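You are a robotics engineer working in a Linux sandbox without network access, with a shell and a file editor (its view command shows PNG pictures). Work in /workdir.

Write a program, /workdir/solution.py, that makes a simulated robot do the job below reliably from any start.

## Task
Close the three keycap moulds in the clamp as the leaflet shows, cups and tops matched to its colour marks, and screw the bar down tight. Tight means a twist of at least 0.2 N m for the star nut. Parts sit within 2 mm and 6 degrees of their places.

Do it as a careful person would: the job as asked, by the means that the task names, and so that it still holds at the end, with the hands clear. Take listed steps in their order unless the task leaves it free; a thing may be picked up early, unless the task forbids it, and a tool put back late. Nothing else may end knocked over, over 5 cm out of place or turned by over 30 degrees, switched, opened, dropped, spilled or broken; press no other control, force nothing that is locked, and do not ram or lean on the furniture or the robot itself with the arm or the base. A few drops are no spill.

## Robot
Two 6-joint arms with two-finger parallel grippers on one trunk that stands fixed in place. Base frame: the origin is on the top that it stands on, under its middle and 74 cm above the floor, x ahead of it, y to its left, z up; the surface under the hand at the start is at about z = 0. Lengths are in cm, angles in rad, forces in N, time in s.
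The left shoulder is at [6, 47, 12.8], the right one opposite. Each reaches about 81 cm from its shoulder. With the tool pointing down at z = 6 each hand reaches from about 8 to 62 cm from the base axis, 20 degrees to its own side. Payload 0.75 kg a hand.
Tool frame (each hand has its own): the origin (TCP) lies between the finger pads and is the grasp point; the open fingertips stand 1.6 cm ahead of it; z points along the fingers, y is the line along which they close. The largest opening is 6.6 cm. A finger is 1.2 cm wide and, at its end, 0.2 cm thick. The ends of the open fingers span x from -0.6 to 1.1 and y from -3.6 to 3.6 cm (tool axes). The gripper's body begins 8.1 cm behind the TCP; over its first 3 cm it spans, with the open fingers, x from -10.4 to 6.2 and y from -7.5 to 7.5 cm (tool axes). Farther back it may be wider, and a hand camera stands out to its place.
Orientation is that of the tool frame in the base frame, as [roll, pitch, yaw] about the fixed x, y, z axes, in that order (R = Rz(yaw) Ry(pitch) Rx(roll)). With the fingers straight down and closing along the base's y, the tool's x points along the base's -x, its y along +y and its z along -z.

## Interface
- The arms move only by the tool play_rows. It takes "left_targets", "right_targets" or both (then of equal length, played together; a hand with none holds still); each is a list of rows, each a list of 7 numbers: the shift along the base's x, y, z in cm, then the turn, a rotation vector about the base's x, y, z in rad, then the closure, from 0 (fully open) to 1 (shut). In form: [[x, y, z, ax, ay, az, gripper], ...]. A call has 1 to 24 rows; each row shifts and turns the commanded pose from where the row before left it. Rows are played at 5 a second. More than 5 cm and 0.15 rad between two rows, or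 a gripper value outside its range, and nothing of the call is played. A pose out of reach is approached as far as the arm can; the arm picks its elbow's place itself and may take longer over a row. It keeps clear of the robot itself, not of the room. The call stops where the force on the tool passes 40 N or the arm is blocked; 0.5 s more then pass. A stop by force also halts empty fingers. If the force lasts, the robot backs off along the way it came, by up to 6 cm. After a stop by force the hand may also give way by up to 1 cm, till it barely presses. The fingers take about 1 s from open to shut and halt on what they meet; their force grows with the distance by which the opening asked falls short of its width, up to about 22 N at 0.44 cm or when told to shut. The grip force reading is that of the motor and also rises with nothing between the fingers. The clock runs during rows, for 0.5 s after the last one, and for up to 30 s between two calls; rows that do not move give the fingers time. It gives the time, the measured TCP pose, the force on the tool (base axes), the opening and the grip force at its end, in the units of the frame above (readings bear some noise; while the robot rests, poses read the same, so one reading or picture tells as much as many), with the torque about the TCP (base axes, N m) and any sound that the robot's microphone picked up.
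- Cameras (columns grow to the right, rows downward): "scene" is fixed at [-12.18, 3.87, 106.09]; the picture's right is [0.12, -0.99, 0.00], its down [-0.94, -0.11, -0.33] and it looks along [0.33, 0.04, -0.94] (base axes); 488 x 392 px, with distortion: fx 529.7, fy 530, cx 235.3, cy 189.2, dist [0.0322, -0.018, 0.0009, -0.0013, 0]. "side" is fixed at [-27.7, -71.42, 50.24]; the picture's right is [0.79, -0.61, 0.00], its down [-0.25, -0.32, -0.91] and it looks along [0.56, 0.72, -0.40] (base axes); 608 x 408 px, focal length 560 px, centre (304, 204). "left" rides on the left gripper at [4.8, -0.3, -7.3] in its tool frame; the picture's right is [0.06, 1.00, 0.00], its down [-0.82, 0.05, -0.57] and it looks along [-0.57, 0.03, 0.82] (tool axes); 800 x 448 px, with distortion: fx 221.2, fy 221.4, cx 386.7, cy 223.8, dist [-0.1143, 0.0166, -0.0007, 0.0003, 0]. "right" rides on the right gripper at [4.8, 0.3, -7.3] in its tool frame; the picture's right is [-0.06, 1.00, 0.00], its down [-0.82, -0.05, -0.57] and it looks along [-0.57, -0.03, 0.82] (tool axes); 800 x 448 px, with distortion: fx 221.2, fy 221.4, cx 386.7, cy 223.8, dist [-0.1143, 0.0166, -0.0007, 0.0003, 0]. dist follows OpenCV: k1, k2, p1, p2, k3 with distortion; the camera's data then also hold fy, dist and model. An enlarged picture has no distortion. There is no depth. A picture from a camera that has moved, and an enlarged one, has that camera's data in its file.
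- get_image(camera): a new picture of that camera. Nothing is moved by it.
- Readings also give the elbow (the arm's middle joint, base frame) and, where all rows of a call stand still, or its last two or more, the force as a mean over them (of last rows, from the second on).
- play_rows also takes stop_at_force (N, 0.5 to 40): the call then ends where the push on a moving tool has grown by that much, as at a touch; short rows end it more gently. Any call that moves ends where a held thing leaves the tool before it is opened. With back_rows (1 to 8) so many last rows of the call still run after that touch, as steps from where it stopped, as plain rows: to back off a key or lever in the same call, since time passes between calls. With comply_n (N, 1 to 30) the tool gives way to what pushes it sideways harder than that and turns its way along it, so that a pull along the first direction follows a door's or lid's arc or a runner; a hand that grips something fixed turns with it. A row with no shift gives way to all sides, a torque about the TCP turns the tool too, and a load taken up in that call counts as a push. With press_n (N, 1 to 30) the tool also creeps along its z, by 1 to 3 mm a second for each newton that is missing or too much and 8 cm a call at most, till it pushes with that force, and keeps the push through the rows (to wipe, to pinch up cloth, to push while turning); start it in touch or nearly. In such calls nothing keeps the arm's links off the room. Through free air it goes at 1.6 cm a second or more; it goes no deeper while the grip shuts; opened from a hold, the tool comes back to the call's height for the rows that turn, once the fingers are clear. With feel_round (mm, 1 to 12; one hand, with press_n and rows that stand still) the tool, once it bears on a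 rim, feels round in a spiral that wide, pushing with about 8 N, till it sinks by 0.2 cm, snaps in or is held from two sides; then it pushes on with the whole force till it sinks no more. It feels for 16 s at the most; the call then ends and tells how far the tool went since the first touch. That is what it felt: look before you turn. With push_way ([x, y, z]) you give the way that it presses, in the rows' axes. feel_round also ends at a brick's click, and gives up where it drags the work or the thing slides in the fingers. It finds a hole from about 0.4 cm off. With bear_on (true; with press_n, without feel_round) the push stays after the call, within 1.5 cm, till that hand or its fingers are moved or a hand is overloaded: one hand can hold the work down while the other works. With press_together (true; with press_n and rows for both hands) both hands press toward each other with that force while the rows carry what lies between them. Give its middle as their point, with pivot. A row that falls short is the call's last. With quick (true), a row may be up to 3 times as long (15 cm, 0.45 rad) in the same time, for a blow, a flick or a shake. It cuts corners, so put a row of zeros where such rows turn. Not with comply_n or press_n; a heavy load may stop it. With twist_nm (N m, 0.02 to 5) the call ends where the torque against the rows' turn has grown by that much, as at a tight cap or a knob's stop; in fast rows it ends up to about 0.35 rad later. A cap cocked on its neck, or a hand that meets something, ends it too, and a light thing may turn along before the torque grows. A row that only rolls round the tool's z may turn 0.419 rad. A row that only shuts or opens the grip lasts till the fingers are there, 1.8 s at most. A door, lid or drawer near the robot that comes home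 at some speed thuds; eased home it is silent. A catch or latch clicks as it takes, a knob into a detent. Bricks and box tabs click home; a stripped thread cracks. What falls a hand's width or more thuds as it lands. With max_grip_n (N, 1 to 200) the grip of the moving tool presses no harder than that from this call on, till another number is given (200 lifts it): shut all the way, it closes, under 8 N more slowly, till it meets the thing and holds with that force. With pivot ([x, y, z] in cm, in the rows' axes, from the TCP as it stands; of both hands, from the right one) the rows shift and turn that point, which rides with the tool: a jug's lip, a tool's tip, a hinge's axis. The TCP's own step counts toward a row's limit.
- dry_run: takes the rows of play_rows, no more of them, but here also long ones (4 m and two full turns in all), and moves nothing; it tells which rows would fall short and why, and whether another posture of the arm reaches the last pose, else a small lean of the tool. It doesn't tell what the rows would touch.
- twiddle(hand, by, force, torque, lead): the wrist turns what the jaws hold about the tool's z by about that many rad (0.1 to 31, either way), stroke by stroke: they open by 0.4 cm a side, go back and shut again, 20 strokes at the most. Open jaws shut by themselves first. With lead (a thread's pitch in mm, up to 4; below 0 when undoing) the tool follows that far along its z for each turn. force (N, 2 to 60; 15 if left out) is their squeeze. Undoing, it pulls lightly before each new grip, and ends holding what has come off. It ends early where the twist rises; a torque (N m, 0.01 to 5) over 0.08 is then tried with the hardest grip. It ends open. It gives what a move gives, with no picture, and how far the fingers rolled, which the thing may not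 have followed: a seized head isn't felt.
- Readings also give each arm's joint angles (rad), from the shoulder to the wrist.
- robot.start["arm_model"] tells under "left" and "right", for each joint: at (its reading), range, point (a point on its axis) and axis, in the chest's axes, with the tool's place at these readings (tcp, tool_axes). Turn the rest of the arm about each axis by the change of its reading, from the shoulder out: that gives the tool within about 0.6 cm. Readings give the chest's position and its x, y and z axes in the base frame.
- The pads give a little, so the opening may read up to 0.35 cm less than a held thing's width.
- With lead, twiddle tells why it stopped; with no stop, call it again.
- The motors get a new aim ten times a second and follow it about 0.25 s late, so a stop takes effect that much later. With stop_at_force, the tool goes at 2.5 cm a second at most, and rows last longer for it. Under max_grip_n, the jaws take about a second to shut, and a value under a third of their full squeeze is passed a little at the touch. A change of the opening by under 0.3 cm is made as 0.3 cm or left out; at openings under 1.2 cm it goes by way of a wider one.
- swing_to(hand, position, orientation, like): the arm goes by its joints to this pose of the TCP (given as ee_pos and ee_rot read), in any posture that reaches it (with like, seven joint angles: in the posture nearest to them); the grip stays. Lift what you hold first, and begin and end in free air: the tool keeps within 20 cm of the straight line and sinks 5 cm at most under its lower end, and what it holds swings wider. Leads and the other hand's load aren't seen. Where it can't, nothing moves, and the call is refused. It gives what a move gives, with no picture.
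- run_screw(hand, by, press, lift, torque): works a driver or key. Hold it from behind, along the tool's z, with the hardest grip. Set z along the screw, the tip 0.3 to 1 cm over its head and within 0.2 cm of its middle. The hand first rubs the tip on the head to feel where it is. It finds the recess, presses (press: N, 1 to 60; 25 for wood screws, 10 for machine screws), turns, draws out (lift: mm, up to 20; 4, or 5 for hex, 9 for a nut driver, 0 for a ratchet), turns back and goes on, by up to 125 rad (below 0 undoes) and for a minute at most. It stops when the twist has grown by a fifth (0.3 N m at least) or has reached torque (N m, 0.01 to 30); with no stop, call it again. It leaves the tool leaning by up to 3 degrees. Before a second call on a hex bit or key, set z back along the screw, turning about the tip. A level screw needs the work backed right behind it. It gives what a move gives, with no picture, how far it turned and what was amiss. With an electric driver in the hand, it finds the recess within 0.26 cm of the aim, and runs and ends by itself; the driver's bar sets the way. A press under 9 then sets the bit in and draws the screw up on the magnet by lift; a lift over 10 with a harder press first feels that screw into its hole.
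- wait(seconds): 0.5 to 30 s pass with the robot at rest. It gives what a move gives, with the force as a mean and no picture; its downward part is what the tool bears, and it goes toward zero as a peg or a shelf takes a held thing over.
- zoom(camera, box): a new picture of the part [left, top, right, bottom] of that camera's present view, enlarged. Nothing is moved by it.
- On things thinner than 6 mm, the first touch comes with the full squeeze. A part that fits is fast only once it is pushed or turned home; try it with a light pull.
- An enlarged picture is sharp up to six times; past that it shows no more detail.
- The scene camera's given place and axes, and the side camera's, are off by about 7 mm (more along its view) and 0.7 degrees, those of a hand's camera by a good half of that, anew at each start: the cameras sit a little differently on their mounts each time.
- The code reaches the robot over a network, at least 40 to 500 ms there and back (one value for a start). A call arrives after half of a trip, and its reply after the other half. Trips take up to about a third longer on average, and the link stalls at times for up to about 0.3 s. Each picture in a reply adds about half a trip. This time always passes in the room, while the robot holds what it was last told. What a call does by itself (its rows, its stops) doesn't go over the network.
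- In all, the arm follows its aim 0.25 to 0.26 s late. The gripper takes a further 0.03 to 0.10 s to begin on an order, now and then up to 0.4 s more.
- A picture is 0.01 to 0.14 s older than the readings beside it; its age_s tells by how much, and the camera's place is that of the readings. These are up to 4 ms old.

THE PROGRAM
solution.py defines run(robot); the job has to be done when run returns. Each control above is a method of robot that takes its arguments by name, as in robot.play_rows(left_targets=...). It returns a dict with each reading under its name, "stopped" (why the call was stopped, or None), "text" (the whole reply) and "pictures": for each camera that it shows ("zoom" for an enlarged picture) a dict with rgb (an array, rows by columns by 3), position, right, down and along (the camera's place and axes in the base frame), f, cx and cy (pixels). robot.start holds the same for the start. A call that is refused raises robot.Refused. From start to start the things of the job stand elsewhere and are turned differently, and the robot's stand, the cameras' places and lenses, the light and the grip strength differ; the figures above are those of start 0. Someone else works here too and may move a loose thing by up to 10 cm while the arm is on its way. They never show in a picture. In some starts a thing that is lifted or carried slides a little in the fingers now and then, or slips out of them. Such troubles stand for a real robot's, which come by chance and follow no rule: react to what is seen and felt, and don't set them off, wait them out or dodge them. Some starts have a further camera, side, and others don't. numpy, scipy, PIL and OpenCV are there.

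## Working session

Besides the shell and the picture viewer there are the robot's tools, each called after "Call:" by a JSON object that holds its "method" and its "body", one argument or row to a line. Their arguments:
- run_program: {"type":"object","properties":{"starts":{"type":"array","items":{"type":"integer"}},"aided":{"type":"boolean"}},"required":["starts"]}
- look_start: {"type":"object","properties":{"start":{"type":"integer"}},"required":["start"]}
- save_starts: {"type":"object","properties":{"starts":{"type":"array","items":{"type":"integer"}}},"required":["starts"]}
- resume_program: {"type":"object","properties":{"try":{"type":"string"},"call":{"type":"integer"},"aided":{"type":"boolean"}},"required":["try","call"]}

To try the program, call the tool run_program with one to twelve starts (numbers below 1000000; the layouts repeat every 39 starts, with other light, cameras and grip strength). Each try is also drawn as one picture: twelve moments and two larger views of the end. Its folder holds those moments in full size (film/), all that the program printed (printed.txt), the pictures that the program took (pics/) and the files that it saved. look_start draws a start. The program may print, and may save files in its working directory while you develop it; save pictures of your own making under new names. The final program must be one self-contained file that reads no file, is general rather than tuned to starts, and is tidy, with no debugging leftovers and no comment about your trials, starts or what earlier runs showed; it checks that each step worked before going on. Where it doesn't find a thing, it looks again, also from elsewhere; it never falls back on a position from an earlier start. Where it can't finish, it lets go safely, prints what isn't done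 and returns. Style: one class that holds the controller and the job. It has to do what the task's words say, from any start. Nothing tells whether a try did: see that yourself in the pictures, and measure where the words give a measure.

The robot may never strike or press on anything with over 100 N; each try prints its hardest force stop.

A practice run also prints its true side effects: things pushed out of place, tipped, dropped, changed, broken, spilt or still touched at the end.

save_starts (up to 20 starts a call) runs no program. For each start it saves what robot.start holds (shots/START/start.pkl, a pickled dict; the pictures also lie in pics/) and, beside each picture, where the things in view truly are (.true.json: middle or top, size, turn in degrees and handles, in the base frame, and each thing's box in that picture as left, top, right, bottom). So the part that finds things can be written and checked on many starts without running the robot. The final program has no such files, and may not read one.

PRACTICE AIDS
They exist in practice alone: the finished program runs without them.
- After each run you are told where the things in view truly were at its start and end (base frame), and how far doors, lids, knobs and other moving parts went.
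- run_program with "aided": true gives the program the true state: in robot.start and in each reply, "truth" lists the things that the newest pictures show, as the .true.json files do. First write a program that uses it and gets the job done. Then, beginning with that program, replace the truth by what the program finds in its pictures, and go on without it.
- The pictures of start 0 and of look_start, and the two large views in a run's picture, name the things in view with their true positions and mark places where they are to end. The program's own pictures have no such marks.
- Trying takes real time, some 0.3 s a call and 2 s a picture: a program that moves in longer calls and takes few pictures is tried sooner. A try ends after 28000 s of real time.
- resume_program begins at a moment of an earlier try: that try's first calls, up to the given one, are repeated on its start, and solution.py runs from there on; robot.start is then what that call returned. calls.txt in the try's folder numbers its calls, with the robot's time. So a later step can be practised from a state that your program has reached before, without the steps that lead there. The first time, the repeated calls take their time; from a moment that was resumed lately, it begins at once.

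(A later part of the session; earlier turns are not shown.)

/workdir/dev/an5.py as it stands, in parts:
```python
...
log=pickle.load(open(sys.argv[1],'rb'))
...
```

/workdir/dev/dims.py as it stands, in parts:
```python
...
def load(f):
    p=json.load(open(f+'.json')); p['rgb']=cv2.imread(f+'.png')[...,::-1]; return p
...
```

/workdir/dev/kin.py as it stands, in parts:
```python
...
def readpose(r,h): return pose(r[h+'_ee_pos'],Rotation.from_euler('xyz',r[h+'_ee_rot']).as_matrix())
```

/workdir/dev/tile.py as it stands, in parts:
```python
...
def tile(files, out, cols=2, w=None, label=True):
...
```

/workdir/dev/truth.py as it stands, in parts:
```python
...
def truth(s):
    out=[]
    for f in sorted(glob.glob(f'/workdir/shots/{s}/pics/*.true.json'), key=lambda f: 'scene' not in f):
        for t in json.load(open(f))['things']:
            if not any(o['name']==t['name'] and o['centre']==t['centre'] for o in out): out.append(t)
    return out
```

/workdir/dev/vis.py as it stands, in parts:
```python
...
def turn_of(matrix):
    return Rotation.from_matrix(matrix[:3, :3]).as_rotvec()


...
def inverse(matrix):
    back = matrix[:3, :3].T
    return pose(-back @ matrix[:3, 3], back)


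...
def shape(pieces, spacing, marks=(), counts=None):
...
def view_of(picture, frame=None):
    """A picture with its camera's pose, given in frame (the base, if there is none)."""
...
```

```bash
cd /workdir; cat dev/parts.py dev/lib.py dev/kin.py dev/draw.py dev/truth.py dev/base0.py; cat solution.py
```

```text
def squares(*levels):
    return [(z, half, half) for z, half in levels]


def cross_mark(reach, half, z):
    strokes = []
    for s in (1, -1):
        strokes += [((s * reach, -half, z), (s * reach, half, z)), ((-half, s * reach, z), (half, s * reach, z))]
        for t in (1, -1):
            corner = (s * half, t * half, z)
            strokes += [(corner, (s * reach, t * half, z)), (corner, (s * half, t * reach, z))]
    return strokes


def clamp_pieces():
    pieces = [loft([(0, 11.5, 3.5), (1.2, 11.5, 3.5)])]
    for x in POCKETS:
        pieces += [loft([(0.62, 1.865, 2.46), (1.2, 1.865, 2.46)], (x, 0), cut=True), loft([(0.62, 1.3, 1.9)], (x, 0)),
                   loft([(1.2, 1.6, 0.3)], (x, 3)), loft([(1.2, 1.6, 0.3)], (x, -3))]
    return pieces + [loft(squares((1.2, 0.3), (6.75, 0.3), (7.0, 0.22)), (x, 0), lobes=0) for x in STUDS]


POCKETS = (-6.0, 0.0, 6.0)
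STUDS = (-10.2, 10.2)
SHAPES = {
    'clamp': shape(clamp_pieces(), 0.25),
    'cup': shape([loft([(0.12, 1.8, 2.4), (2.15, 1.8, 2.4), (2.2, 1.75, 2.35)], corner=0.1),
                  loft(squares((1.89, 1.24), (2.2, 1.24)), corner=0.1, cut=True),
                  loft(squares((0.8, 0.747), (1.89, 0.94)), corner=0.1, cut=True)]
                 + [loft(squares((2.2, 0.3), (2.5, 0.3), (2.8, 0.176)), (0, y), lobes=0) for y in (1.84, -1.84)], 0.15),
    'core': shape([loft(squares((0, 0.6), (0.78, 0.74)), corner=0.08),
                   loft(squares((0.78, 1.2), (1.0, 1.2)), corner=0.07),
                   loft(squares((1.0, 0.65), (2.15, 0.65), (2.3, 0.52)), corner=0.07)],
                  0.12, cross_mark(0.19, 0.057, 2.305)),
    'top': shape([loft([(0, 1.8, 2.4), (1.6, 1.8, 2.4)]), loft(squares((0, 0.72), (1.6, 0.71)), cut=True)]
                 + [loft(squares((0, 0.337), (1.6, 0.337)), (0, y), lobes=0, cut=True) for y in (1.84, -1.84)], 0.15),
    'bar': shape([loft([(0, 11.3, 1.5), (1, 11.3, 1.5)])]
                 + [loft(squares((0, 0.37), (1, 0.37)), (x, 0), lobes=0, cut=True) for x in STUDS], 0.25),
    'nut': shape([loft(squares((0.03, 1.3), (1.22, 1.3), (1.3, 1.25)), lobes=0.111),
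                  loft(squares((0, 0.335), (1.3, 0.335)), lobes=0, cut=True)], 0.15),
}
exec(open('/workdir/dev/vis.py').read()); exec(open('/workdir/dev/parts.py').read())
np.set_printoptions(precision=3, suppress=True, linewidth=200)
from lib import *
class Kin:
    def __init__(s,start,h):
        m=start['arm_model'][h]; idx=[0,1,3,4,5,6]
        s.at=np.array(m['at'])[idx]; s.pt=np.array(m['point'])[idx]; s.ax=unit(np.array(m['axis'])[idx])
        s.chest=pose(start['chest position'],np.array(start['chest axes']).T)
        s.T0=pose(m['tcp'],Rotation.from_matrix(np.array(m['tool_axes']).T).as_matrix()); s.idx=idx
    def fk(s,q):
        M=s.chest.copy(); P=[];A=[]
        for p,a,d in zip(s.pt,s.ax,q-s.at):
            P.append(carry(M,p)); A.append(M[:3,:3]@a); R=turn(a*d); M=M@pose(p-R@p,R)
        T=M@s.T0; A=np.array(A)
        return T,np.vstack([np.cross(A,T[:3,3]-np.array(P)).T,A.T])
    def ik(s,T,q):
        q=q.copy()
        for i in range(20):
            M,J=s.fk(q); e=np.r_[T[:3,3]-M[:3,3],turn_of(T@inverse(M))]; q+=np.clip(np.linalg.solve(J,e),-.3,.3)
            if abs(e).max()<1e-6: break
        return q
def readpose(r,h): return pose(r[h+'_ee_pos'],Rotation.from_euler('xyz',r[h+'_ee_rot']).as_matrix())
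from vis import *
def overlay(view, items, scale=1):
    im=np.ascontiguousarray(view.rgb.astype(np.uint8)[...,::-1])
    im[view.free==0]=(im[view.free==0]*0.6+np.array([60,0,60])).astype(np.uint8)
    if scale!=1: im=cv2.resize(im,None,fx=scale,fy=scale,interpolation=cv2.INTER_CUBIC)
    for form,place in items:
        pts,px,nm=edges_in(view,form,place)
        if len(px)==0: continue
        off,st=steps_across(view,px,nm,5)
        o,s,sc=pick_steps(off,st,np.zeros(len(px)),1.3)
        for p,q in zip(px,sc):
            c=(0,255,0) if q>0.4 else (0,0,255)
            cv2.circle(im,tuple(np.rint(((p+0.5)*scale-0.5)*8).astype(int)),8,c,-1,cv2.LINE_AA,3)
    return im
import json, glob, numpy as np
def truth(s):
    out=[]
    for f in sorted(glob.glob(f'/workdir/shots/{s}/pics/*.true.json'), key=lambda f: 'scene' not in f):
        for t in json.load(open(f))['things']:
            if not any(o['name']==t['name'] and o['centre']==t['centre'] for o in out): out.append(t)
    return out
import numpy as np, pickle, os, sys, time
from scipy.spatial.transform import Rotation as Rot
np.set_printoptions(precision=3, suppress=True, linewidth=200)
def down(yaw):
    return Rot.from_euler('z',yaw,degrees=True).as_matrix()@np.diag([-1.,1,-1])
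class B:
    def __init__(s, robot):
        s.r=robot; s.last=robot.start; s.grip={'left':0,'right':0}; s.log=[]
    def pose(s,h):
        return np.array(s.last[h+'_ee_pos']), Rot.from_euler('xyz',s.last[h+'_ee_rot']).as_matrix()
    def rows(s,h,rows,**kw):
        s.last=s.r.play_rows(**{h+'_targets':[list(map(float,r)) for r in rows]},**kw); return s.last
    def rel(s,h,d,w=(0,0,0),step=3.,**kw):
        d=np.array(d,float); w=np.array(w,float)
        n=int(max(1,np.ceil(np.linalg.norm(d)/step),np.ceil(np.linalg.norm(w)/0.12)))
        rows=[[*(d/n),*(w/n),s.grip[h]]]*n
        while rows:
            s.rows(h,rows[:24],**kw); rows=rows[24:]
        return s.last
    def go(s,h,p,R,it=2,**kw):
        for i in range(it):
            p0,R0=s.pose(h)
            s.rel(h,np.array(p)-p0,Rot.from_matrix(R@R0.T).as_rotvec(),**kw)
    def setgrip(s,h,g,**kw):
        s.grip[h]=g; return s.rows(h,[[0,0,0,0,0,0,g]]*2,**kw)
    def pic(s,cam,box=None,tag=''):
        r=s.r.get_image(camera=cam) if box is None else s.r.zoom(camera=cam,box=[float(b) for b in box])
        p=list(r['pictures'].values())[0]
        s.log.append(dict(tag=tag,cam=cam,box=box,pic=p,state={k:v for k,v in s.last.items() if k not in('pictures','text')}))
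        return p
    def around(s,cam,X,half,tag=''):
        p,R=s.pose(cam)
        c0=s.r.start['pictures'][cam]; p0=np.array(s.r.start[cam+'_ee_pos']); R0=Rot.from_euler('xyz',s.r.start[cam+'_ee_rot']).as_matrix()
        A=R@R0.T@np.array([c0['right'],c0['down'],c0['along']]).T; o=p+R@R0.T@(c0['position']-p0)
        q=A.T@(np.array(X)-o); x=q[:2]/q[2]; r2=x@x; x=x*(1+c0['dist'][0]*r2+c0['dist'][1]*r2*r2)
        u,v=c0['f']*x+[c0['cx'],c0['cy']]; hh=half*c0['f']/q[2]
        return s.pic(cam,[max(0,u-hh*800/448),max(0,v-hh),min(800,u+hh*800/448),min(448,v+hh)],tag)
    def save(s,name='log.pkl'):
        pickle.dump(s.log,open(name,'wb'))
import numpy as np, pickle, os, sys, time
from scipy.spatial.transform import Rotation as Rot
np.set_printoptions(precision=3, suppress=True, linewidth=200)
def down(yaw):
    return Rot.from_euler('z',yaw,degrees=True).as_matrix()@np.diag([-1.,1,-1])
class B:
    def __init__(s, robot):
        s.r=robot; s.last=robot.start; s.grip={'left':0,'right':0}; s.log=[]
    def pose(s,h):
        return np.array(s.last[h+'_ee_pos']), Rot.from_euler('xyz',s.last[h+'_ee_rot']).as_matrix()
    def rows(s,h,rows,**kw):
        s.last=s.r.play_rows(**{h+'_targets':[list(map(float,r)) for r in rows]},**kw); return s.last
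    def rel(s,h,d,w=(0,0,0),step=3.,**kw):
        d=np.array(d,float); w=np.array(w,float)
        n=int(max(1,np.ceil(np.linalg.norm(d)/step),np.ceil(np.linalg.norm(w)/0.12)))
        rows=[[*(d/n),*(w/n),s.grip[h]]]*n
        while rows:
            s.rows(h,rows[:24],**kw); rows=rows[24:]
        return s.last
    def go(s,h,p,R,it=2,**kw):
        for i in range(it):
            p0,R0=s.pose(h)
            s.rel(h,np.array(p)-p0,Rot.from_matrix(R@R0.T).as_rotvec(),**kw)
    def setgrip(s,h,g,**kw):
        s.grip[h]=g; return s.rows(h,[[0,0,0,0,0,0,g]]*2,**kw)
    def pic(s,cam,box=None,tag=''):
        r=s.r.get_image(camera=cam) if box is None else s.r.zoom(camera=cam,box=[float(b) for b in box])
        p=list(r['pictures'].values())[0]
        s.log.append(dict(tag=tag,cam=cam,box=box,pic=p,state={k:v for k,v in s.last.items() if k not in('pictures','text')}))
        return p
    def around(s,cam,X,half,tag=''):
        p,R=s.pose(cam)
        c0=s.r.start['pictures'][cam]; p0=np.array(s.r.start[cam+'_ee_pos']); R0=Rot.from_euler('xyz',s.r.start[cam+'_ee_rot']).as_matrix()
        A=R@R0.T@np.array([c0['right'],c0['down'],c0['along']]).T; o=p+R@R0.T@(c0['position']-p0)
        q=A.T@(np.array(X)-o); x=q[:2]/q[2]; r2=x@x; x=x*(1+c0['dist'][0]*r2+c0['dist'][1]*r2*r2)
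        u,v=c0['f']*x+[c0['cx'],c0['cy']]; hh=half*c0['f']/q[2]
        return s.pic(cam,[max(0,u-hh*800/448),max(0,v-hh),min(800,u+hh*800/448),min(448,v+hh)],tag)
    def save(s,name='log.pkl'):
        pickle.dump(s.log,open(name,'wb'))
def run(robot):
    b=B(robot); t0=time.time()
    for h,s in(('left',1),('right',-1)):
        p,R=b.pose(h); b.go(h,[min(p[0],28),p[1],25],down(0),it=1); b.go(h,[22,s*56,25],down(0),it=1)
        print(h,b.last['stopped'],b.last[h+'_ee_pos'])
        b.pic(h,[250,130,550,298],'fz')
    sc=robot.start['pictures']['scene']; H,W=sc['rgb'].shape[:2]
    b.pic('scene',None,'full')
    A=np.array([sc['right'],sc['down'],sc['along']])
    X=np.array([[x,y,0] for x in np.arange(0,57,4) for y in np.arange(-52,53,4)]); q=(X-sc['position'])@A.T
    uv=sc['f']*q[:,:2]/q[:,2:]+[sc['cx'],sc['cy']]; k=13/(sc['f']/np.median(q[:,2]))
    uv=np.clip(uv,0,[W,H]); lo,hi=uv.min(0),uv.max(0); size=np.array([W,H])/k
    n=np.ceil((hi-lo-4)/(size-4)).astype(int)
    for u in np.linspace(lo[0],hi[0]-size[0],n[0]):
        for v in np.linspace(lo[1],hi[1]-size[1],n[1]):
            if ((uv>[u,v])&(uv<[u,v]+size)).all(1).any(): b.pic('scene',[max(u,0),max(v,0),u+size[0],v+size[1]],'tile')
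    for h,s in(('left',1),('right',-1)):
        b.go(h,[22,s*18,24],down(0),it=1); b.pic(h,[0,0,800,448],'hand'); b.pic(h,[150,0,650,280],'hand'); b.go(h,[22,s*50,25],down(0),it=1)
    print(len(b.log),round(time.time()-t0),time.strftime('%X'))
    b.save()
```

View /workdir/start0/pics/000_scene.png

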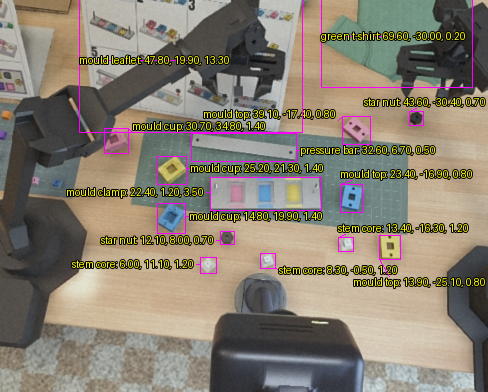

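```bash
cd /workdir; cat dev/an4.py; cat dev/tile.py; python3 - <<'E'
import pickle,numpy as np,cv2
ims=[]
for s in (1,7,9,17,20,22,25,30,33,35):
    L=pickle.load(open(f'runs/012_start{s}/log.pkl','rb'))
    print(s,[(e['tag'],e['pic']['rgb'].shape[:2],round(e['pic']['f'])) for e in L if e['tag'] in('full',)],sum(e['tag']=='tile' for e in L), list(L[0]['pic'].keys()))
    for e in L:
        if e['tag']=='full': cv2.imwrite(f'dev/f_{s}.png',e['pic']['rgb'][...,::-1])
E
python3 dev/tile.py dev/t.png 4 490 dev/f_*.png; python3 -c "
import sys; sys.path.insert(0,'dev')
from truth import truth
for t in truth(1): print(t)"
```

```text
from kin import *
import pickle
from scipy.optimize import least_squares
L=[e for e in pickle.load(open('../runs/008_start0/log.pkl','rb')) if e['tag']=='fz']; MT=pickle.load(open('mt.pkl','rb'))
par=dict(x0=-0.2,x1=0.85,u=0.,t=0.15,s0=0.36,s1=0.2,k=0.09,k2=0.36,zr=0.13,zl=-1.1)
def edges(p,gap):
    E=[]
    for s in(1,-1):
        f=lambda x,u,h:np.array([x,s*(gap/2+u),1.6-h]); H=3.5
        E+=[along(f(p['x0'],p['u'],0),f(p['x1'],p['u'],0),0,14),along(f(p['x1'],p['u'],0),f(p['x1'],p['u']+p['t'],0),0,3),
            along(f(p['x0'],p['u'],0),f(p['x0']-p['s0']*H,p['u']+p['k']*H,H),0,20),
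            along(f(p['x1'],p['u']+p['t'],0),f(p['x1']+p['s1']*H,p['u']+p['t']+p['k2']*H,H),0,20),
            along(f(p['x1'],p['u'],0),f(p['x1']+p['s1']*H,p['u']+p['k']*H,H),0,20)]
    return np.vstack(E)
V=[view_of(e['pic']) for e in L]; keys=list(par); x=np.array([par[k] for k in keys]); x0=x.copy()
def proj(x,v,e,d=0):
    p=dict(zip(keys,x)); M=MT[e['cam']][1].copy(); M[2,3]+=p['z'+e['cam'][0]]; v.camera=M
    E=edges(p,e['state'][e['cam']+'_finger_gap']); return project(v,E[:,:3]+d*E[:,3:])[0]
for w in(10,10,8,6,4,2,1.5,1.3):
    D=[]
    for v,e in zip(V,L):
        px=proj(x,v,e); nm=unit(proj(x,v,e,0.01)-px)[:,::-1]*[1,-1]
        o,s=steps_across(v,px,nm,int(2*w)+3); o,s,sc=pick_steps(o,s**(8 if w>3 else 1),np.zeros(len(px)),w); D.append((px+o[:,None]*nm,nm,s*((px>3).all(1)&(px<[797,445]).all(1))))
    r=least_squares(lambda x:np.concatenate([((proj(x,v,e)-d[0])*d[1]).sum(1)*d[2] for v,e,d in zip(V,L,D)]+[x-x0]),x,loss='cauchy',f_scale=w/2); x=r.x
print(); print(dict(zip(keys,x.round(3).tolist())),np.median(abs(r.fun)))
from tile import tile
ims=[]
for v,e in list(zip(V,L))[::2]:
    im=np.ascontiguousarray((255*(v.rgb[...,::-1]/255.)**0.6).astype(np.uint8))
    for p in proj(x,v,e): cv2.circle(im,tuple(np.rint(p*8).astype(int)),8,(0,0,255),-1,cv2.LINE_AA,3)
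    ims.append(im)
tile(ims,'t2.png',2)
import sys, cv2, numpy as np
def tile(files, out, cols=2, w=None, label=True):
    ims=[cv2.imread(f) if isinstance(f,str) else f for f in files]
    if w: ims=[cv2.resize(i,(w,int(i.shape[0]*w/i.shape[1])),interpolation=cv2.INTER_AREA) for i in ims]
    H=max(i.shape[0] for i in ims); W=max(i.shape[1] for i in ims)
    rows=(len(ims)+cols-1)//cols
    o=np.zeros((rows*H,cols*W,3),np.uint8)
    for k,i in enumerate(ims):
        r,c=divmod(k,cols); o[r*H:r*H+i.shape[0],c*W:c*W+i.shape[1]]=i
        if label and isinstance(files[k],str): cv2.putText(o,files[k].split('/')[-1][:-4],(c*W+3,r*H+14),0,0.5,(0,0,255),1)
    cv2.imwrite(out,o)
if __name__=='__main__':
    tile(sys.argv[4:],sys.argv[1],int(sys.argv[2]),int(sys.argv[3]) or None)
1 [('full', (392, 488), 461)] 9 ['position', 'right', 'down', 'along', 'f', 'cx', 'cy', 'age_s', 'rgb']
7 [('full', (392, 488), 529)] 12 ['position', 'right', 'down', 'along', 'f', 'cx', 'cy', 'age_s', 'rgb']
9 [('full', (392, 488), 491)] 9 ['position', 'right', 'down', 'along', 'f', 'cx', 'cy', 'age_s', 'rgb']
17 [('full', (392, 488), 530)] 12 ['position', 'right', 'down', 'along', 'f', 'cx', 'cy', 'age_s', 'rgb']
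20 [('full', (392, 488), 369)] 12 ['position', 'right', 'down', 'along', 'f', 'cx', 'cy', 'age_s', 'rgb']
22 [('full', (392, 488), 386)] 8 ['position', 'right', 'down', 'along', 'f', 'cx', 'cy', 'age_s', 'rgb']
25 [('full', (392, 488), 416)] 8 ['position', 'right', 'down', 'along', 'f', 'cx', 'cy', 'age_s', 'rgb']
30 [('full', (392, 488), 539)] 9 ['position', 'right', 'down', 'along', 'f', 'cx', 'cy', 'age_s', 'rgb']
33 [('full', (392, 488), 539)] 12 ['position', 'right', 'down', 'along', 'f', 'cx', 'cy', 'age_s', 'rgb']
35 [('full', (392, 488), 411)] 14 ['position', 'right', 'down', 'along', 'f', 'cx', 'cy', 'age_s', 'rgb']
{'name': 'mould clamp', 'centre': [25.3, 5.0, 3.5], 'size': [23.0, 7.0, 7.0], 'yaw': 80.0, 'tilt': 0, 'foot_top_z': [0.0, 7.0], 'box': [213, 141, 310, 196]}
{'name': 'mould cup', 'centre': [28.5, 32.1, 1.4], 'size': [3.6, 4.8, 2.8], 'yaw': -115.0, 'tilt': 0, 'foot_top_z': [0.0, 2.8], 'box': [145, 128, 168, 153]}
{'name': 'mould cup', 'centre': [22.4, 21.6, 1.4], 'size': [3.6, 4.8, 2.8], 'yaw': -33.0, 'tilt': 0, 'foot_top_z': [0.0, 2.8], 'box': [181, 156, 205, 181]}
{'name': 'mould cup', 'centre': [5.6, 18.3, 1.4], 'size': [3.6, 4.8, 2.8], 'yaw': 83.0, 'tilt': 0, 'foot_top_z': [0.0, 2.8], 'box': [184, 224, 205, 249]}
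{'name': 'stem core', 'centre': [16.1, 5.8, 1.2], 'size': [2.4, 2.4, 2.3], 'yaw': -175.0, 'tilt': 0, 'foot_top_z': [0.0, 2.3], 'box': [248, 197, 258, 207]}
{'name': 'stem core', 'centre': [6.9, 7.3, 1.2], 'size': [2.4, 2.4, 2.3], 'yaw': 120.0, 'tilt': 0, 'foot_top_z': [0.0, 2.3], 'box': [234, 231, 248, 245]}
{'name': 'stem core', 'centre': [10.8, 12.3, 1.2], 'size': [2.4, 2.4, 2.3], 'yaw': 80.0, 'tilt': 0, 'foot_top_z': [0.0, 2.3], 'box': [217, 213, 229, 226]}
{'name': 'mould top', 'centre': [48.0, -18.8, 0.8], 'size': [3.6, 4.8, 1.6], 'yaw': -24.0, 'tilt': 0, 'foot_top_z': [0.0, 1.6], 'box': [359, 99, 371, 111]}
{'name': 'mould top', 'centre': [18.0, -20.9, 0.8], 'size': [3.6, 4.8, 1.6], 'yaw': -163.0, 'tilt': 0, 'foot_top_z': [0.0, 1.6], 'box': [351, 202, 376, 221]}
{'name': 'mould top', 'centre': [37.3, -8.8, 0.8], 'size': [3.6, 4.8, 1.6], 'yaw': -136.0, 'tilt': 0, 'foot_top_z': [0.0, 1.6], 'box': [309, 120, 333, 143]}
{'name': 'pressure bar', 'centre': [35.0, 14.0, 0.5], 'size': [22.6, 3.0, 1.0], 'yaw': -97.0, 'tilt': 0, 'foot_top_z': [0.0, 1.0], 'box': [188, 111, 276, 145]}
{'name': 'star nut', 'centre': [21.2, 27.7, 0.7], 'size': [2.8, 2.8, 1.3], 'yaw': -91.0, 'tilt': 0, 'foot_top_z': [0.0, 1.3], 'box': [163, 164, 175, 176]}
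{'name': 'star nut', 'centre': [9.2, -4.2, 0.7], 'size': [2.8, 2.8, 1.3], 'yaw': -92.0, 'tilt': 0, 'foot_top_z': [0.0, 1.3], 'box': [284, 230, 297, 242]}
{'name': 'mould leaflet', 'centre': [50.4, 32.3, 13.3], 'size': [42.0, 19.3, 26.5], 'yaw': -90.0, 'tilt': 0, 'foot_top_z': [0.0, 26.5], 'box': [71, -15, 258, 110]}
{'name': 'volume knob', 'centre': [34.2, 55.1, 0.8], 'size': [1.9, 1.9, 1.6], 'yaw': -90.0, 'tilt': 0, 'foot_top_z': [0.0, 1.6], 'box': [70, 103, 79, 113]}
{'name': 'pad keycap', 'centre': [29.4, 55.1, 0.6], 'size': [1.8, 1.8, 1.2], 'yaw': -88.0, 'tilt': 0, 'foot_top_z': [0.0, 1.2], 'box': [65, 122, 75, 129]}
```

View /workdir/dev/t.png

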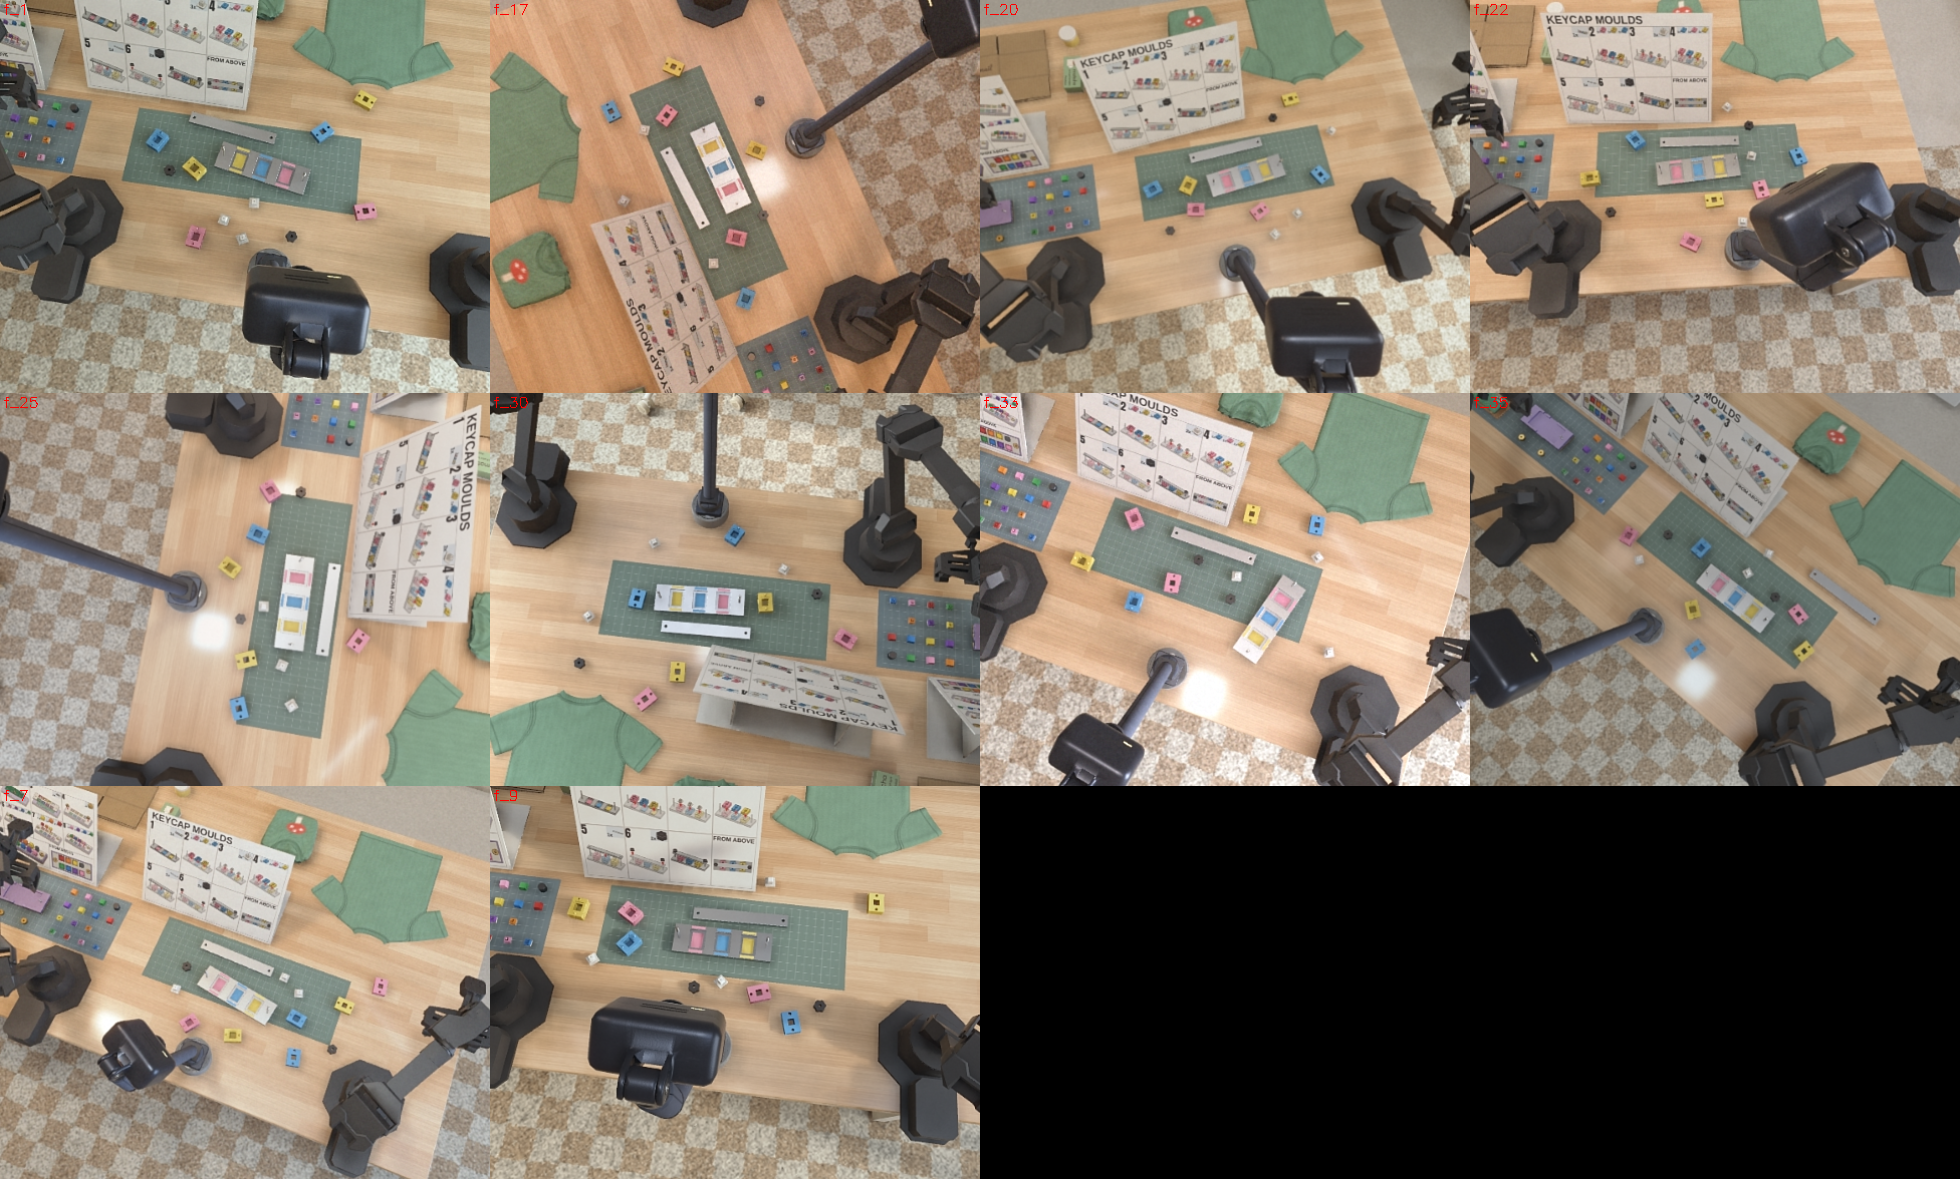

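```bash
cd /workdir; rm dev/f_*.png; python3 - <<'E'
import pickle,numpy as np,cv2,sys
sys.path.insert(0,'dev')
from tile import tile
ims=[]
for s in (1,7,9,17,20,22,25,30,33,35):
    L=pickle.load(open(f'runs/012_start{s}/log.pkl','rb'))
    for e in L:
        if e['tag']=='fz': ims.append(np.ascontiguousarray(e['pic']['rgb'][...,::-1]))
tile(ims,'dev/t.png',4,480)
E
```

```text
(no output)
```

View /workdir/dev/t.png

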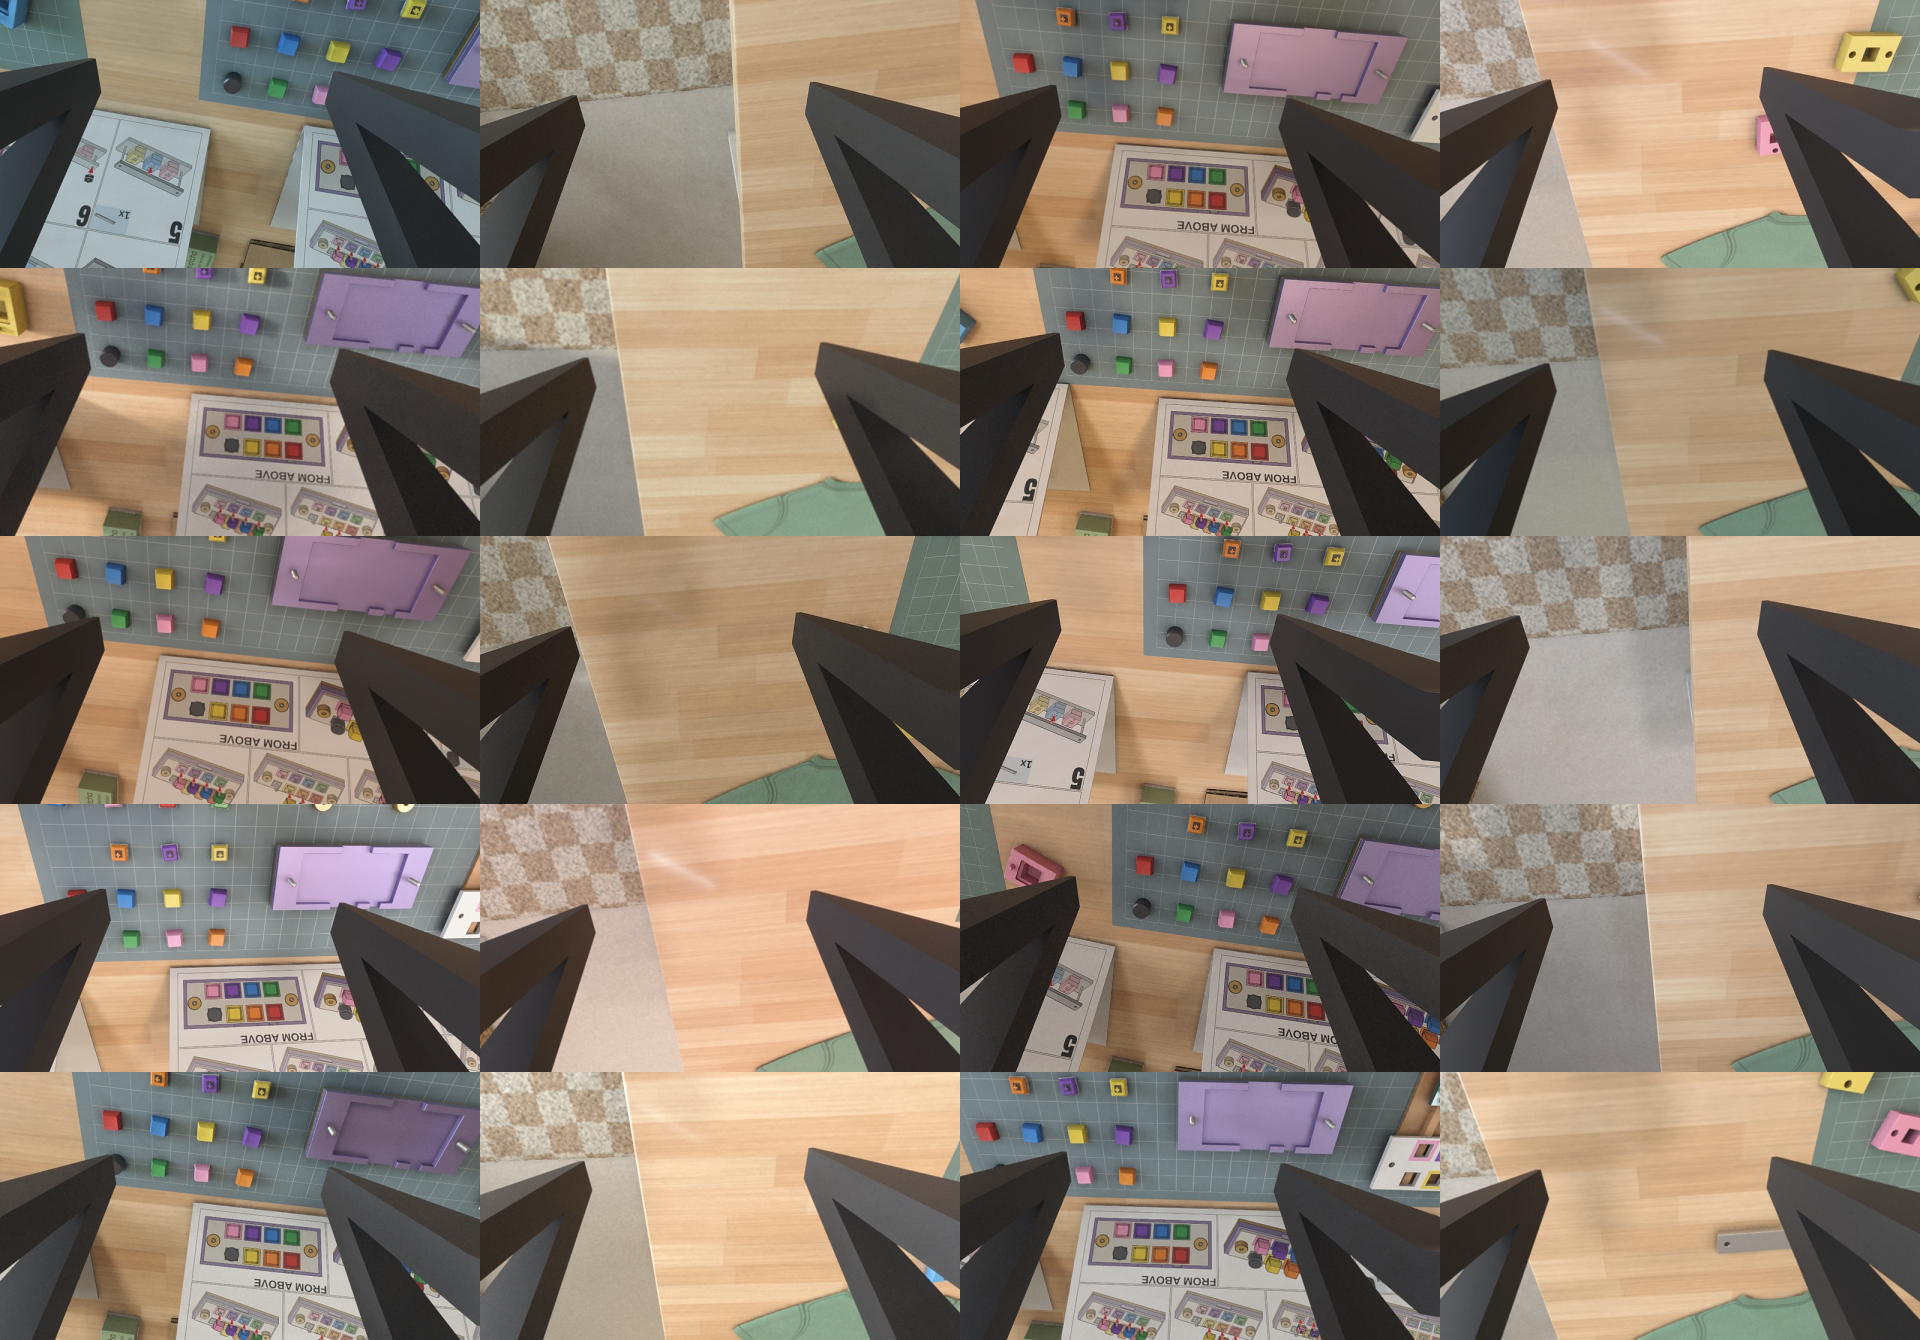

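```bash
cd /workdir; python3 - <<'E'
import pickle,numpy as np
np.set_printoptions(precision=5,suppress=True,linewidth=200)
L=pickle.load(open('runs/012_start1/log.pkl','rb'))
for e in L[:2]+L[-2:]:
    print({k:v for k,v in e['pic'].items() if k!='rgb'}); print(e['state'])
    break
s=pickle.load(open('shots/1/start.pkl','rb'))
print(s.keys()); print({k:v for k,v in s['pictures']['left'].items() if k!='rgb'}); print(s['arm_model']['left']); print(s['text'][:1500])
import sys; sys.path.insert(0,'dev')
from kin import *
for st in (0,1,2,3,17):
    s=pickle.load(open(f'shots/{st}/start.pkl','rb'))
    for h in('left','right'):
        M=inverse(readpose(s,h))@view_of(s['pictures'][h]).camera
        print(st,h,M[:3,3],turn_of(M),s['pictures'][h]['f'],s['pictures'][h]['cx'],s['pictures'][h]['cy'],s['pictures'][h]['rgb'].shape)
E
cat dev/an5.py | head -50; ls runs/009_start0 runs/010_start0 runs/011_start0
```

```text
{'position': array([16.44, 55.84, 32.27]), 'right': array([-0.07  ,  0.9974, -0.0195]), 'down': array([0.8188, 0.0686, 0.5701]), 'along': array([ 0.5698,  0.024 , -0.8214]), 'f': 541.9, 'cx': 360.9, 'cy': 250.5, 'age_s': 0.129}
{'stopped': None, 'time': 3.9, 'left_ee_pos': [21.17, 55.88, 25.12], 'left_ee_rot': [-3.122, -0.004, -3.131], 'left_wrist_force': [-1.6, -1.8, -2.8], 'left_ft_torque': [0.0, 0.07, 0.08], 'left_finger_gap': 6.6, 'left_finger_force': 0.1, 'left_joint angles': [-0.546, -0.595, 0.0, 2.028, 0.016, 1.721, -0.536], 'left_elbow': [-4.11, 40.79, 40.99], 'right_ee_pos': [34.34, -7.25, 21.68], 'right_ee_rot': [-3.123, -0.016, -3.133], 'right_wrist_force': [-2.5, -2.7, -1.2], 'right_ft_torque': [0.04, -0.04, -0.01], 'right_finger_gap': 6.6, 'right_finger_force': 0.1, 'right_joint angles': [0.951, 0.51, 0.0, 0.874, 0.002, 1.782, 0.941], 'right_elbow':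 [17.51, -30.9, 36.11], "left joints allow a turn about the tool's z of": [2.443, -3.491], 'chest position': [0.0, 0.0, 12.8], 'chest axes': [[1.0, 0.0, 0.0], [0.0, 1.0, 0.0], [0.0, 0.0, 1.0]]}
dict_keys(['stopped', 'text', 'time', 'left_ee_pos', 'left_ee_rot', 'left_wrist_force', 'left_ft_torque', 'left_finger_gap', 'left_finger_force', 'left_joint angles', 'left_elbow', 'right_ee_pos', 'right_ee_rot', 'right_wrist_force', 'right_ft_torque', 'right_finger_gap', 'right_finger_force', 'right_joint angles', 'right_elbow', 'chest position', 'chest axes', 'pictures', 'arm_model'])
{'position': array([28.9 , 24.67, 31.18]), 'right': array([-0.0588,  0.9982,  0.0147]), 'down': array([0.8277, 0.0405, 0.5595]), 'along': array([ 0.558 ,  0.0451, -0.8286]), 'f': 221.2, 'cx': 386.7, 'cy': 223.8, 'fy': 221.4, 'dist': array([-0.1143,  0.0166, -0.0007,  0.0003,  0.    ]), 'model': 'radial', 'age_s': 0.123}
{'at': [0.67509, -0.00541, 0.0, 1.53938, 0.0014, 1.63084, 0.67125], 'range': [[-3.05433, 3.05433], [-1.81514, 1.22173], [0.0, 0.0], [0.03491, 3.10669], [-3.05433, 3.05433], [-1.8326, 2.19911], [-3.05433, 3.05433]], 'point': [[6.0, 47.0, -4.8], [6.0, 47.0, 0.0], [6.0, 47.0, 0.0], [10.52, 43.38, 30.04], [26.12, 30.89, 30.77], [33.92, 24.64, 31.14], [33.73, 24.78, 20.67]], 'axis': [[0.0, 0.0, -1.0], [0.625, 0.7806, 0.0], [0.0, 0.0, 0.0], [0.625, 0.7806, 0.0], [-0.7801, 0.6246, -0.0369], [0.625, 0.7806, -0.0014], [0.019, -0.0134, 0.9997]], 'slides': [False, False, False, False, False, False, False], 'tcp': [33.55, 24.91, 11.17], 'tool_axes': [[-0.9998, 0.003, 0.0182], [0.0032, 0.9999, 0.0133], [-0.0182, 0.0134, -0.9997]]}
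time: 0.0
left_ee_pos: [33.55, 24.93, 23.96]
left_ee_rot: [3.128, -0.017, 3.14]
left_wrist_force: [0.2, 0.3, -0.3]
left_ft_torque: [0.0, 0.01, 0.02]
left_finger_gap: 6.6
left_finger_force: 0.0
left_joint angles: [0.675, -0.005, 0.0, 1.539, 0.002, 1.63, 0.672]
left_elbow: [10.5, 43.4, 42.81]
right_ee_pos: [34.36, -7.21, 21.68]
right_ee_rot: [-3.124, -0.014, -3.133]
right_wrist_force: [-0.9, 0.1, 0.3]
right_ft_torque: [0.02, -0.01, -0.03]
right_finger_gap: 6.6
right_finger_force: 0.1
right_joint angles: [0.951, 0.51, 0.0, 0.874, 0.002, 1.782, 0.941]
right_elbow: [17.51, -30.9, 36.11]
chest position: [0.0, 0.0, 12.8]
chest axes: [[1.0, 0.0004, 0.0], [-0.0004, 1.0, 0.0], [0.0, 0.0, 1.0]]
0 left [ 4.768 -0.188 -7.149] [-0.49  -0.461  1.463] 221.2 386.7 223.8 (448, 800, 3)
0 right [ 4.692  0.284 -7.285] [-0.468 -0.497  1.577] 221.2 386.7 223.8 (448, 800, 3)
1 left [ 4.772 -0.17  -7.143] [-0.488 -0.459  1.459] 221.2 386.7 223.8 (448, 800, 3)
1 right [ 4.719  0.302 -7.281] [-0.467 -0.497  1.572] 221.2 386.7 223.8 (448, 800, 3)
2 left [ 4.789 -0.172 -7.108] [-0.488 -0.463  1.461] 221.2 386.7 223.8 (448, 800, 3)
2 right [ 4.68   0.341 -7.281] [-0.466 -0.5    1.575] 221.2 386.7 223.8 (448, 800, 3)
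3 left [ 4.753 -0.165 -7.139] [-0.49  -0.462  1.46 ] 221.2 386.7 223.8 (448, 800, 3)
3 right [ 4.733  0.302 -7.262] [-0.469 -0.499  1.573] 221.2 386.7 223.8 (448, 800, 3)
17 left [ 4.744 -0.185 -7.129] [-0.489 -0.463  1.463] 221.2 386.7 223.8 (448, 800, 3)
17 right [ 4.72   0.345 -7.261] [-0.469 -0.5    1.576] 221.2 386.7 223.8 (448, 800, 3)
from kin import *
import pickle,sys
log=pickle.load(open(sys.argv[1],'rb'))
rad=unit(np.array([17,45,0.])); tan=np.array([-rad[1],rad[0],0]); A=np.array([rad,tan,[0,0,1]])
c=np.cumsum([l[1] for l in log],axis=0); m=np.array([l[2][:3,3] for l in log]); e=(m-c)@A.T*10; e-=e[0]
R=np.degrees([turn_of(l[2]@inverse(log[0][2])) for l in log])
for n in dict.fromkeys(l[0] for l in log):
    i=np.array([k for k,l in enumerate(log) if l[0]==n])
    if n=='x': continue
    if n.startswith(('desc','mm')): print(n,((m[i]-m[i-1])@A.T*10).round(1).T.tolist())
    else: print(n,'std mm',e[i].std(0).round(2),'rot',R[i].std(0).round(2),'\n',e[i].round(1).T)
runs/009_start0:
calls.txt
film
film.png
j.pkl
pics
printed.txt
solution.py

runs/010_start0:
calls.txt
film
film.png
j.pkl
pics
printed.txt
solution.py

runs/011_start0:
calls.txt
film
film.png
j.pkl
pics
printed.txt
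solution.py
```

```bash
cd /workdir/dev; python3 - <<'E'
from kin import *
import pickle
for st in (1,7):
    L=pickle.load(open(f'../runs/012_start{st}/log.pkl','rb'))
    for e in L:
        if e['cam']!='scene':
            M=inverse(readpose(e['state'],e['cam']))@view_of(e['pic']).camera
            print(st,e['cam'],M[:3,3],turn_of(M).round(4))
L=pickle.load(open(f'../runs/008_start0/log.pkl','rb'))
for h in('left','right'):
    A=np.array([np.r_[M[:3,3],turn_of(M)] for e in L if e['cam']==h for M in [inverse(readpose(e['state'],e['cam']))@view_of(e['pic']).camera]])
    print(h,len(A),A.mean(0),A.std(0).round(4))
log=pickle.load(open('../runs/010_start0/j.pkl','rb')); print(len(log),log[3])
E
sed -n '/^def run/,$p' ../runs/010_start0/solution.py;  sed -n '/^def run/,$p' ../runs/009_start0/solution.py
```

```text
1 left [ 4.759 -0.13  -7.13 ] [-0.489 -0.461  1.46 ]
1 right [ 4.68   0.286 -7.274] [-0.469 -0.497  1.571]
1 left [ 4.668 -0.247 -7.122] [-0.49  -0.458  1.457]
1 left [ 4.668 -0.266 -7.162] [-0.491 -0.457  1.457]
1 right [ 4.683  0.386 -7.296] [-0.47  -0.496  1.573]
1 right [ 4.662  0.406 -7.296] [-0.47  -0.496  1.573]
7 left [ 4.786 -0.129 -7.133] [-0.489 -0.462  1.46 ]
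7 right [ 4.788  0.238 -7.223] [-0.477 -0.498  1.574]
7 left [ 4.736 -0.265 -7.17 ] [-0.491 -0.463  1.457]
7 left [ 4.736 -0.265 -7.17 ] [-0.491 -0.463  1.457]
7 right [ 4.655  0.403 -7.27 ] [-0.47  -0.498  1.575]
7 right [ 4.655  0.403 -7.27 ] [-0.47  -0.498  1.575]
left 10 [ 4.745 -0.173 -7.128 -0.489 -0.461  1.461] [0.011 0.011 0.015 0.001 0.001 0.001]
right 62 [ 4.708  0.313 -7.276 -0.468 -0.498  1.576] [0.015 0.016 0.015 0.001 0.001 0.001]
91 ('fast', array([0., 0., 0.]), array([[-1.   ,  0.002,  0.009, 22.85 ],
       [ 0.002,  1.   ,  0.007, -1.71 ],
       [-0.009,  0.007, -1.   , 12.23 ],
       [ 0.   ,  0.   ,  0.   ,  1.   ]]), [1.5, 2.6, 1.9], [-0.05, -0.01, -0.07])
def run(robot):
    b=B(robot); h='right'; log=[]
    b.rel('left',[0,0,4]); b.go('left',[20,35,22],down(0),it=1)
    b.go(h,[23,-2,12],down(0))
    rad=unit(np.array([17,45,0.])); tan=np.array([-rad[1],rad[0],0]); up=np.array([0,0,1.])
    def path(ps,tag):
        ps=np.array(ps,float); d=np.diff(np.vstack([np.zeros(3),ps]),axis=0)
        r=b.rows(h,[[*x,0,0,0,0] for x in d]); T=readpose(r,h)
        log.append((tag,ps[-1],T,r[h+'_wrist_force'],r[h+'_ft_torque']))
    rng=np.random.default_rng(0)
    def S2(d,ex,n): return [ex*0.5,ex,ex]+[d+ex*(1-(i+1)/n) for i in range(n)]
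    def S3(d,a):
        out=[]
        for i in range(22):
            k=a*(1-i/22); ph=i*np.pi/2
            out.append(d+k*(np.cos(ph)*tan+np.sin(ph)*(rad*0.8+up*1.0)))
        return out+[d]
    def S4(d,a):
        return [d+a*(1-i/15)*(-1)**i*(tan+rad*0.8+up) for i in range(16)]
    strat={'fast':lambda d:S2(d,tan*0.9+up*1.5,2),'slow':lambda d:S2(d,tan*0.9+up*1.5,8),'circle':lambda d:S3(d,0.8),'zigzag':lambda d:S4(d,0.9)}
    for name,f in strat.items():
        path(f(np.zeros(3)),'x')
        for i in range(14):
            d=(rng.normal(size=3)*[0.06,0.06,0]) if i>2 else np.zeros(3)
            path(f(d),name)
    for n in (1,3,8):
        for k in range(3):
            path(S2(up*0.6*(k>0 or n>1),tan*0.9+up*1.5,4),'x'); path([-up*0.6*(i+1)/n for i in range(n)],f'desc{n}')
    path(S2(up*0.6,tan*0.9+up*1.5,4),'x')
    for i in range(12): path([-up*0.1],'mm')
    pickle.dump(log,open('j.pkl','wb'))
def run(robot):
    b=B(robot); h='right'; K=Kin(robot.start,h); log=[]
    b.rel('left',[0,0,4]); b.go('left',[20,35,22],down(0),it=1)
    print(robot.dry_run(right_targets=[[0,0,0,0,0,0,0],[0,60,0,0,0,0,0]])['text'])
    print(robot.dry_run(right_targets=[[-30,25,-18,0,0,0,0]]))
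    st=dict(q=K.at.copy())
    def jq(qs,tag):
        rows=[]; T=K.fk(st['q'])[0]
        for q in qs:
            N=K.fk(q)[0]; rows.append([*(N[:3,3]-T[:3,3]),*turn_of(N@inverse(T)),0]); T=N
        st['q']=np.array(qs[-1]); r=b.rows(h,rows)
        log.append((tag,np.array(qs),readpose(r,h),np.array(r[h+'_joint angles'])[K.idx],r[h+'_wrist_force'],r['time']))
    q1=K.ik(pose([23,-2,12],down(0)),K.at)
    jq([K.at+(q1-K.at)*(i+1)/12 for i in range(12)],'go')
    for j in range(6):
        e=np.eye(6)[j]*0.001
        for sg,n in ((1,16),(-1,28),(1,12)):
            for i in range(n): jq([st['q']+e*sg],f'ramp{j}')
    pickle.dump(log,open('j.pkl','wb'))
```

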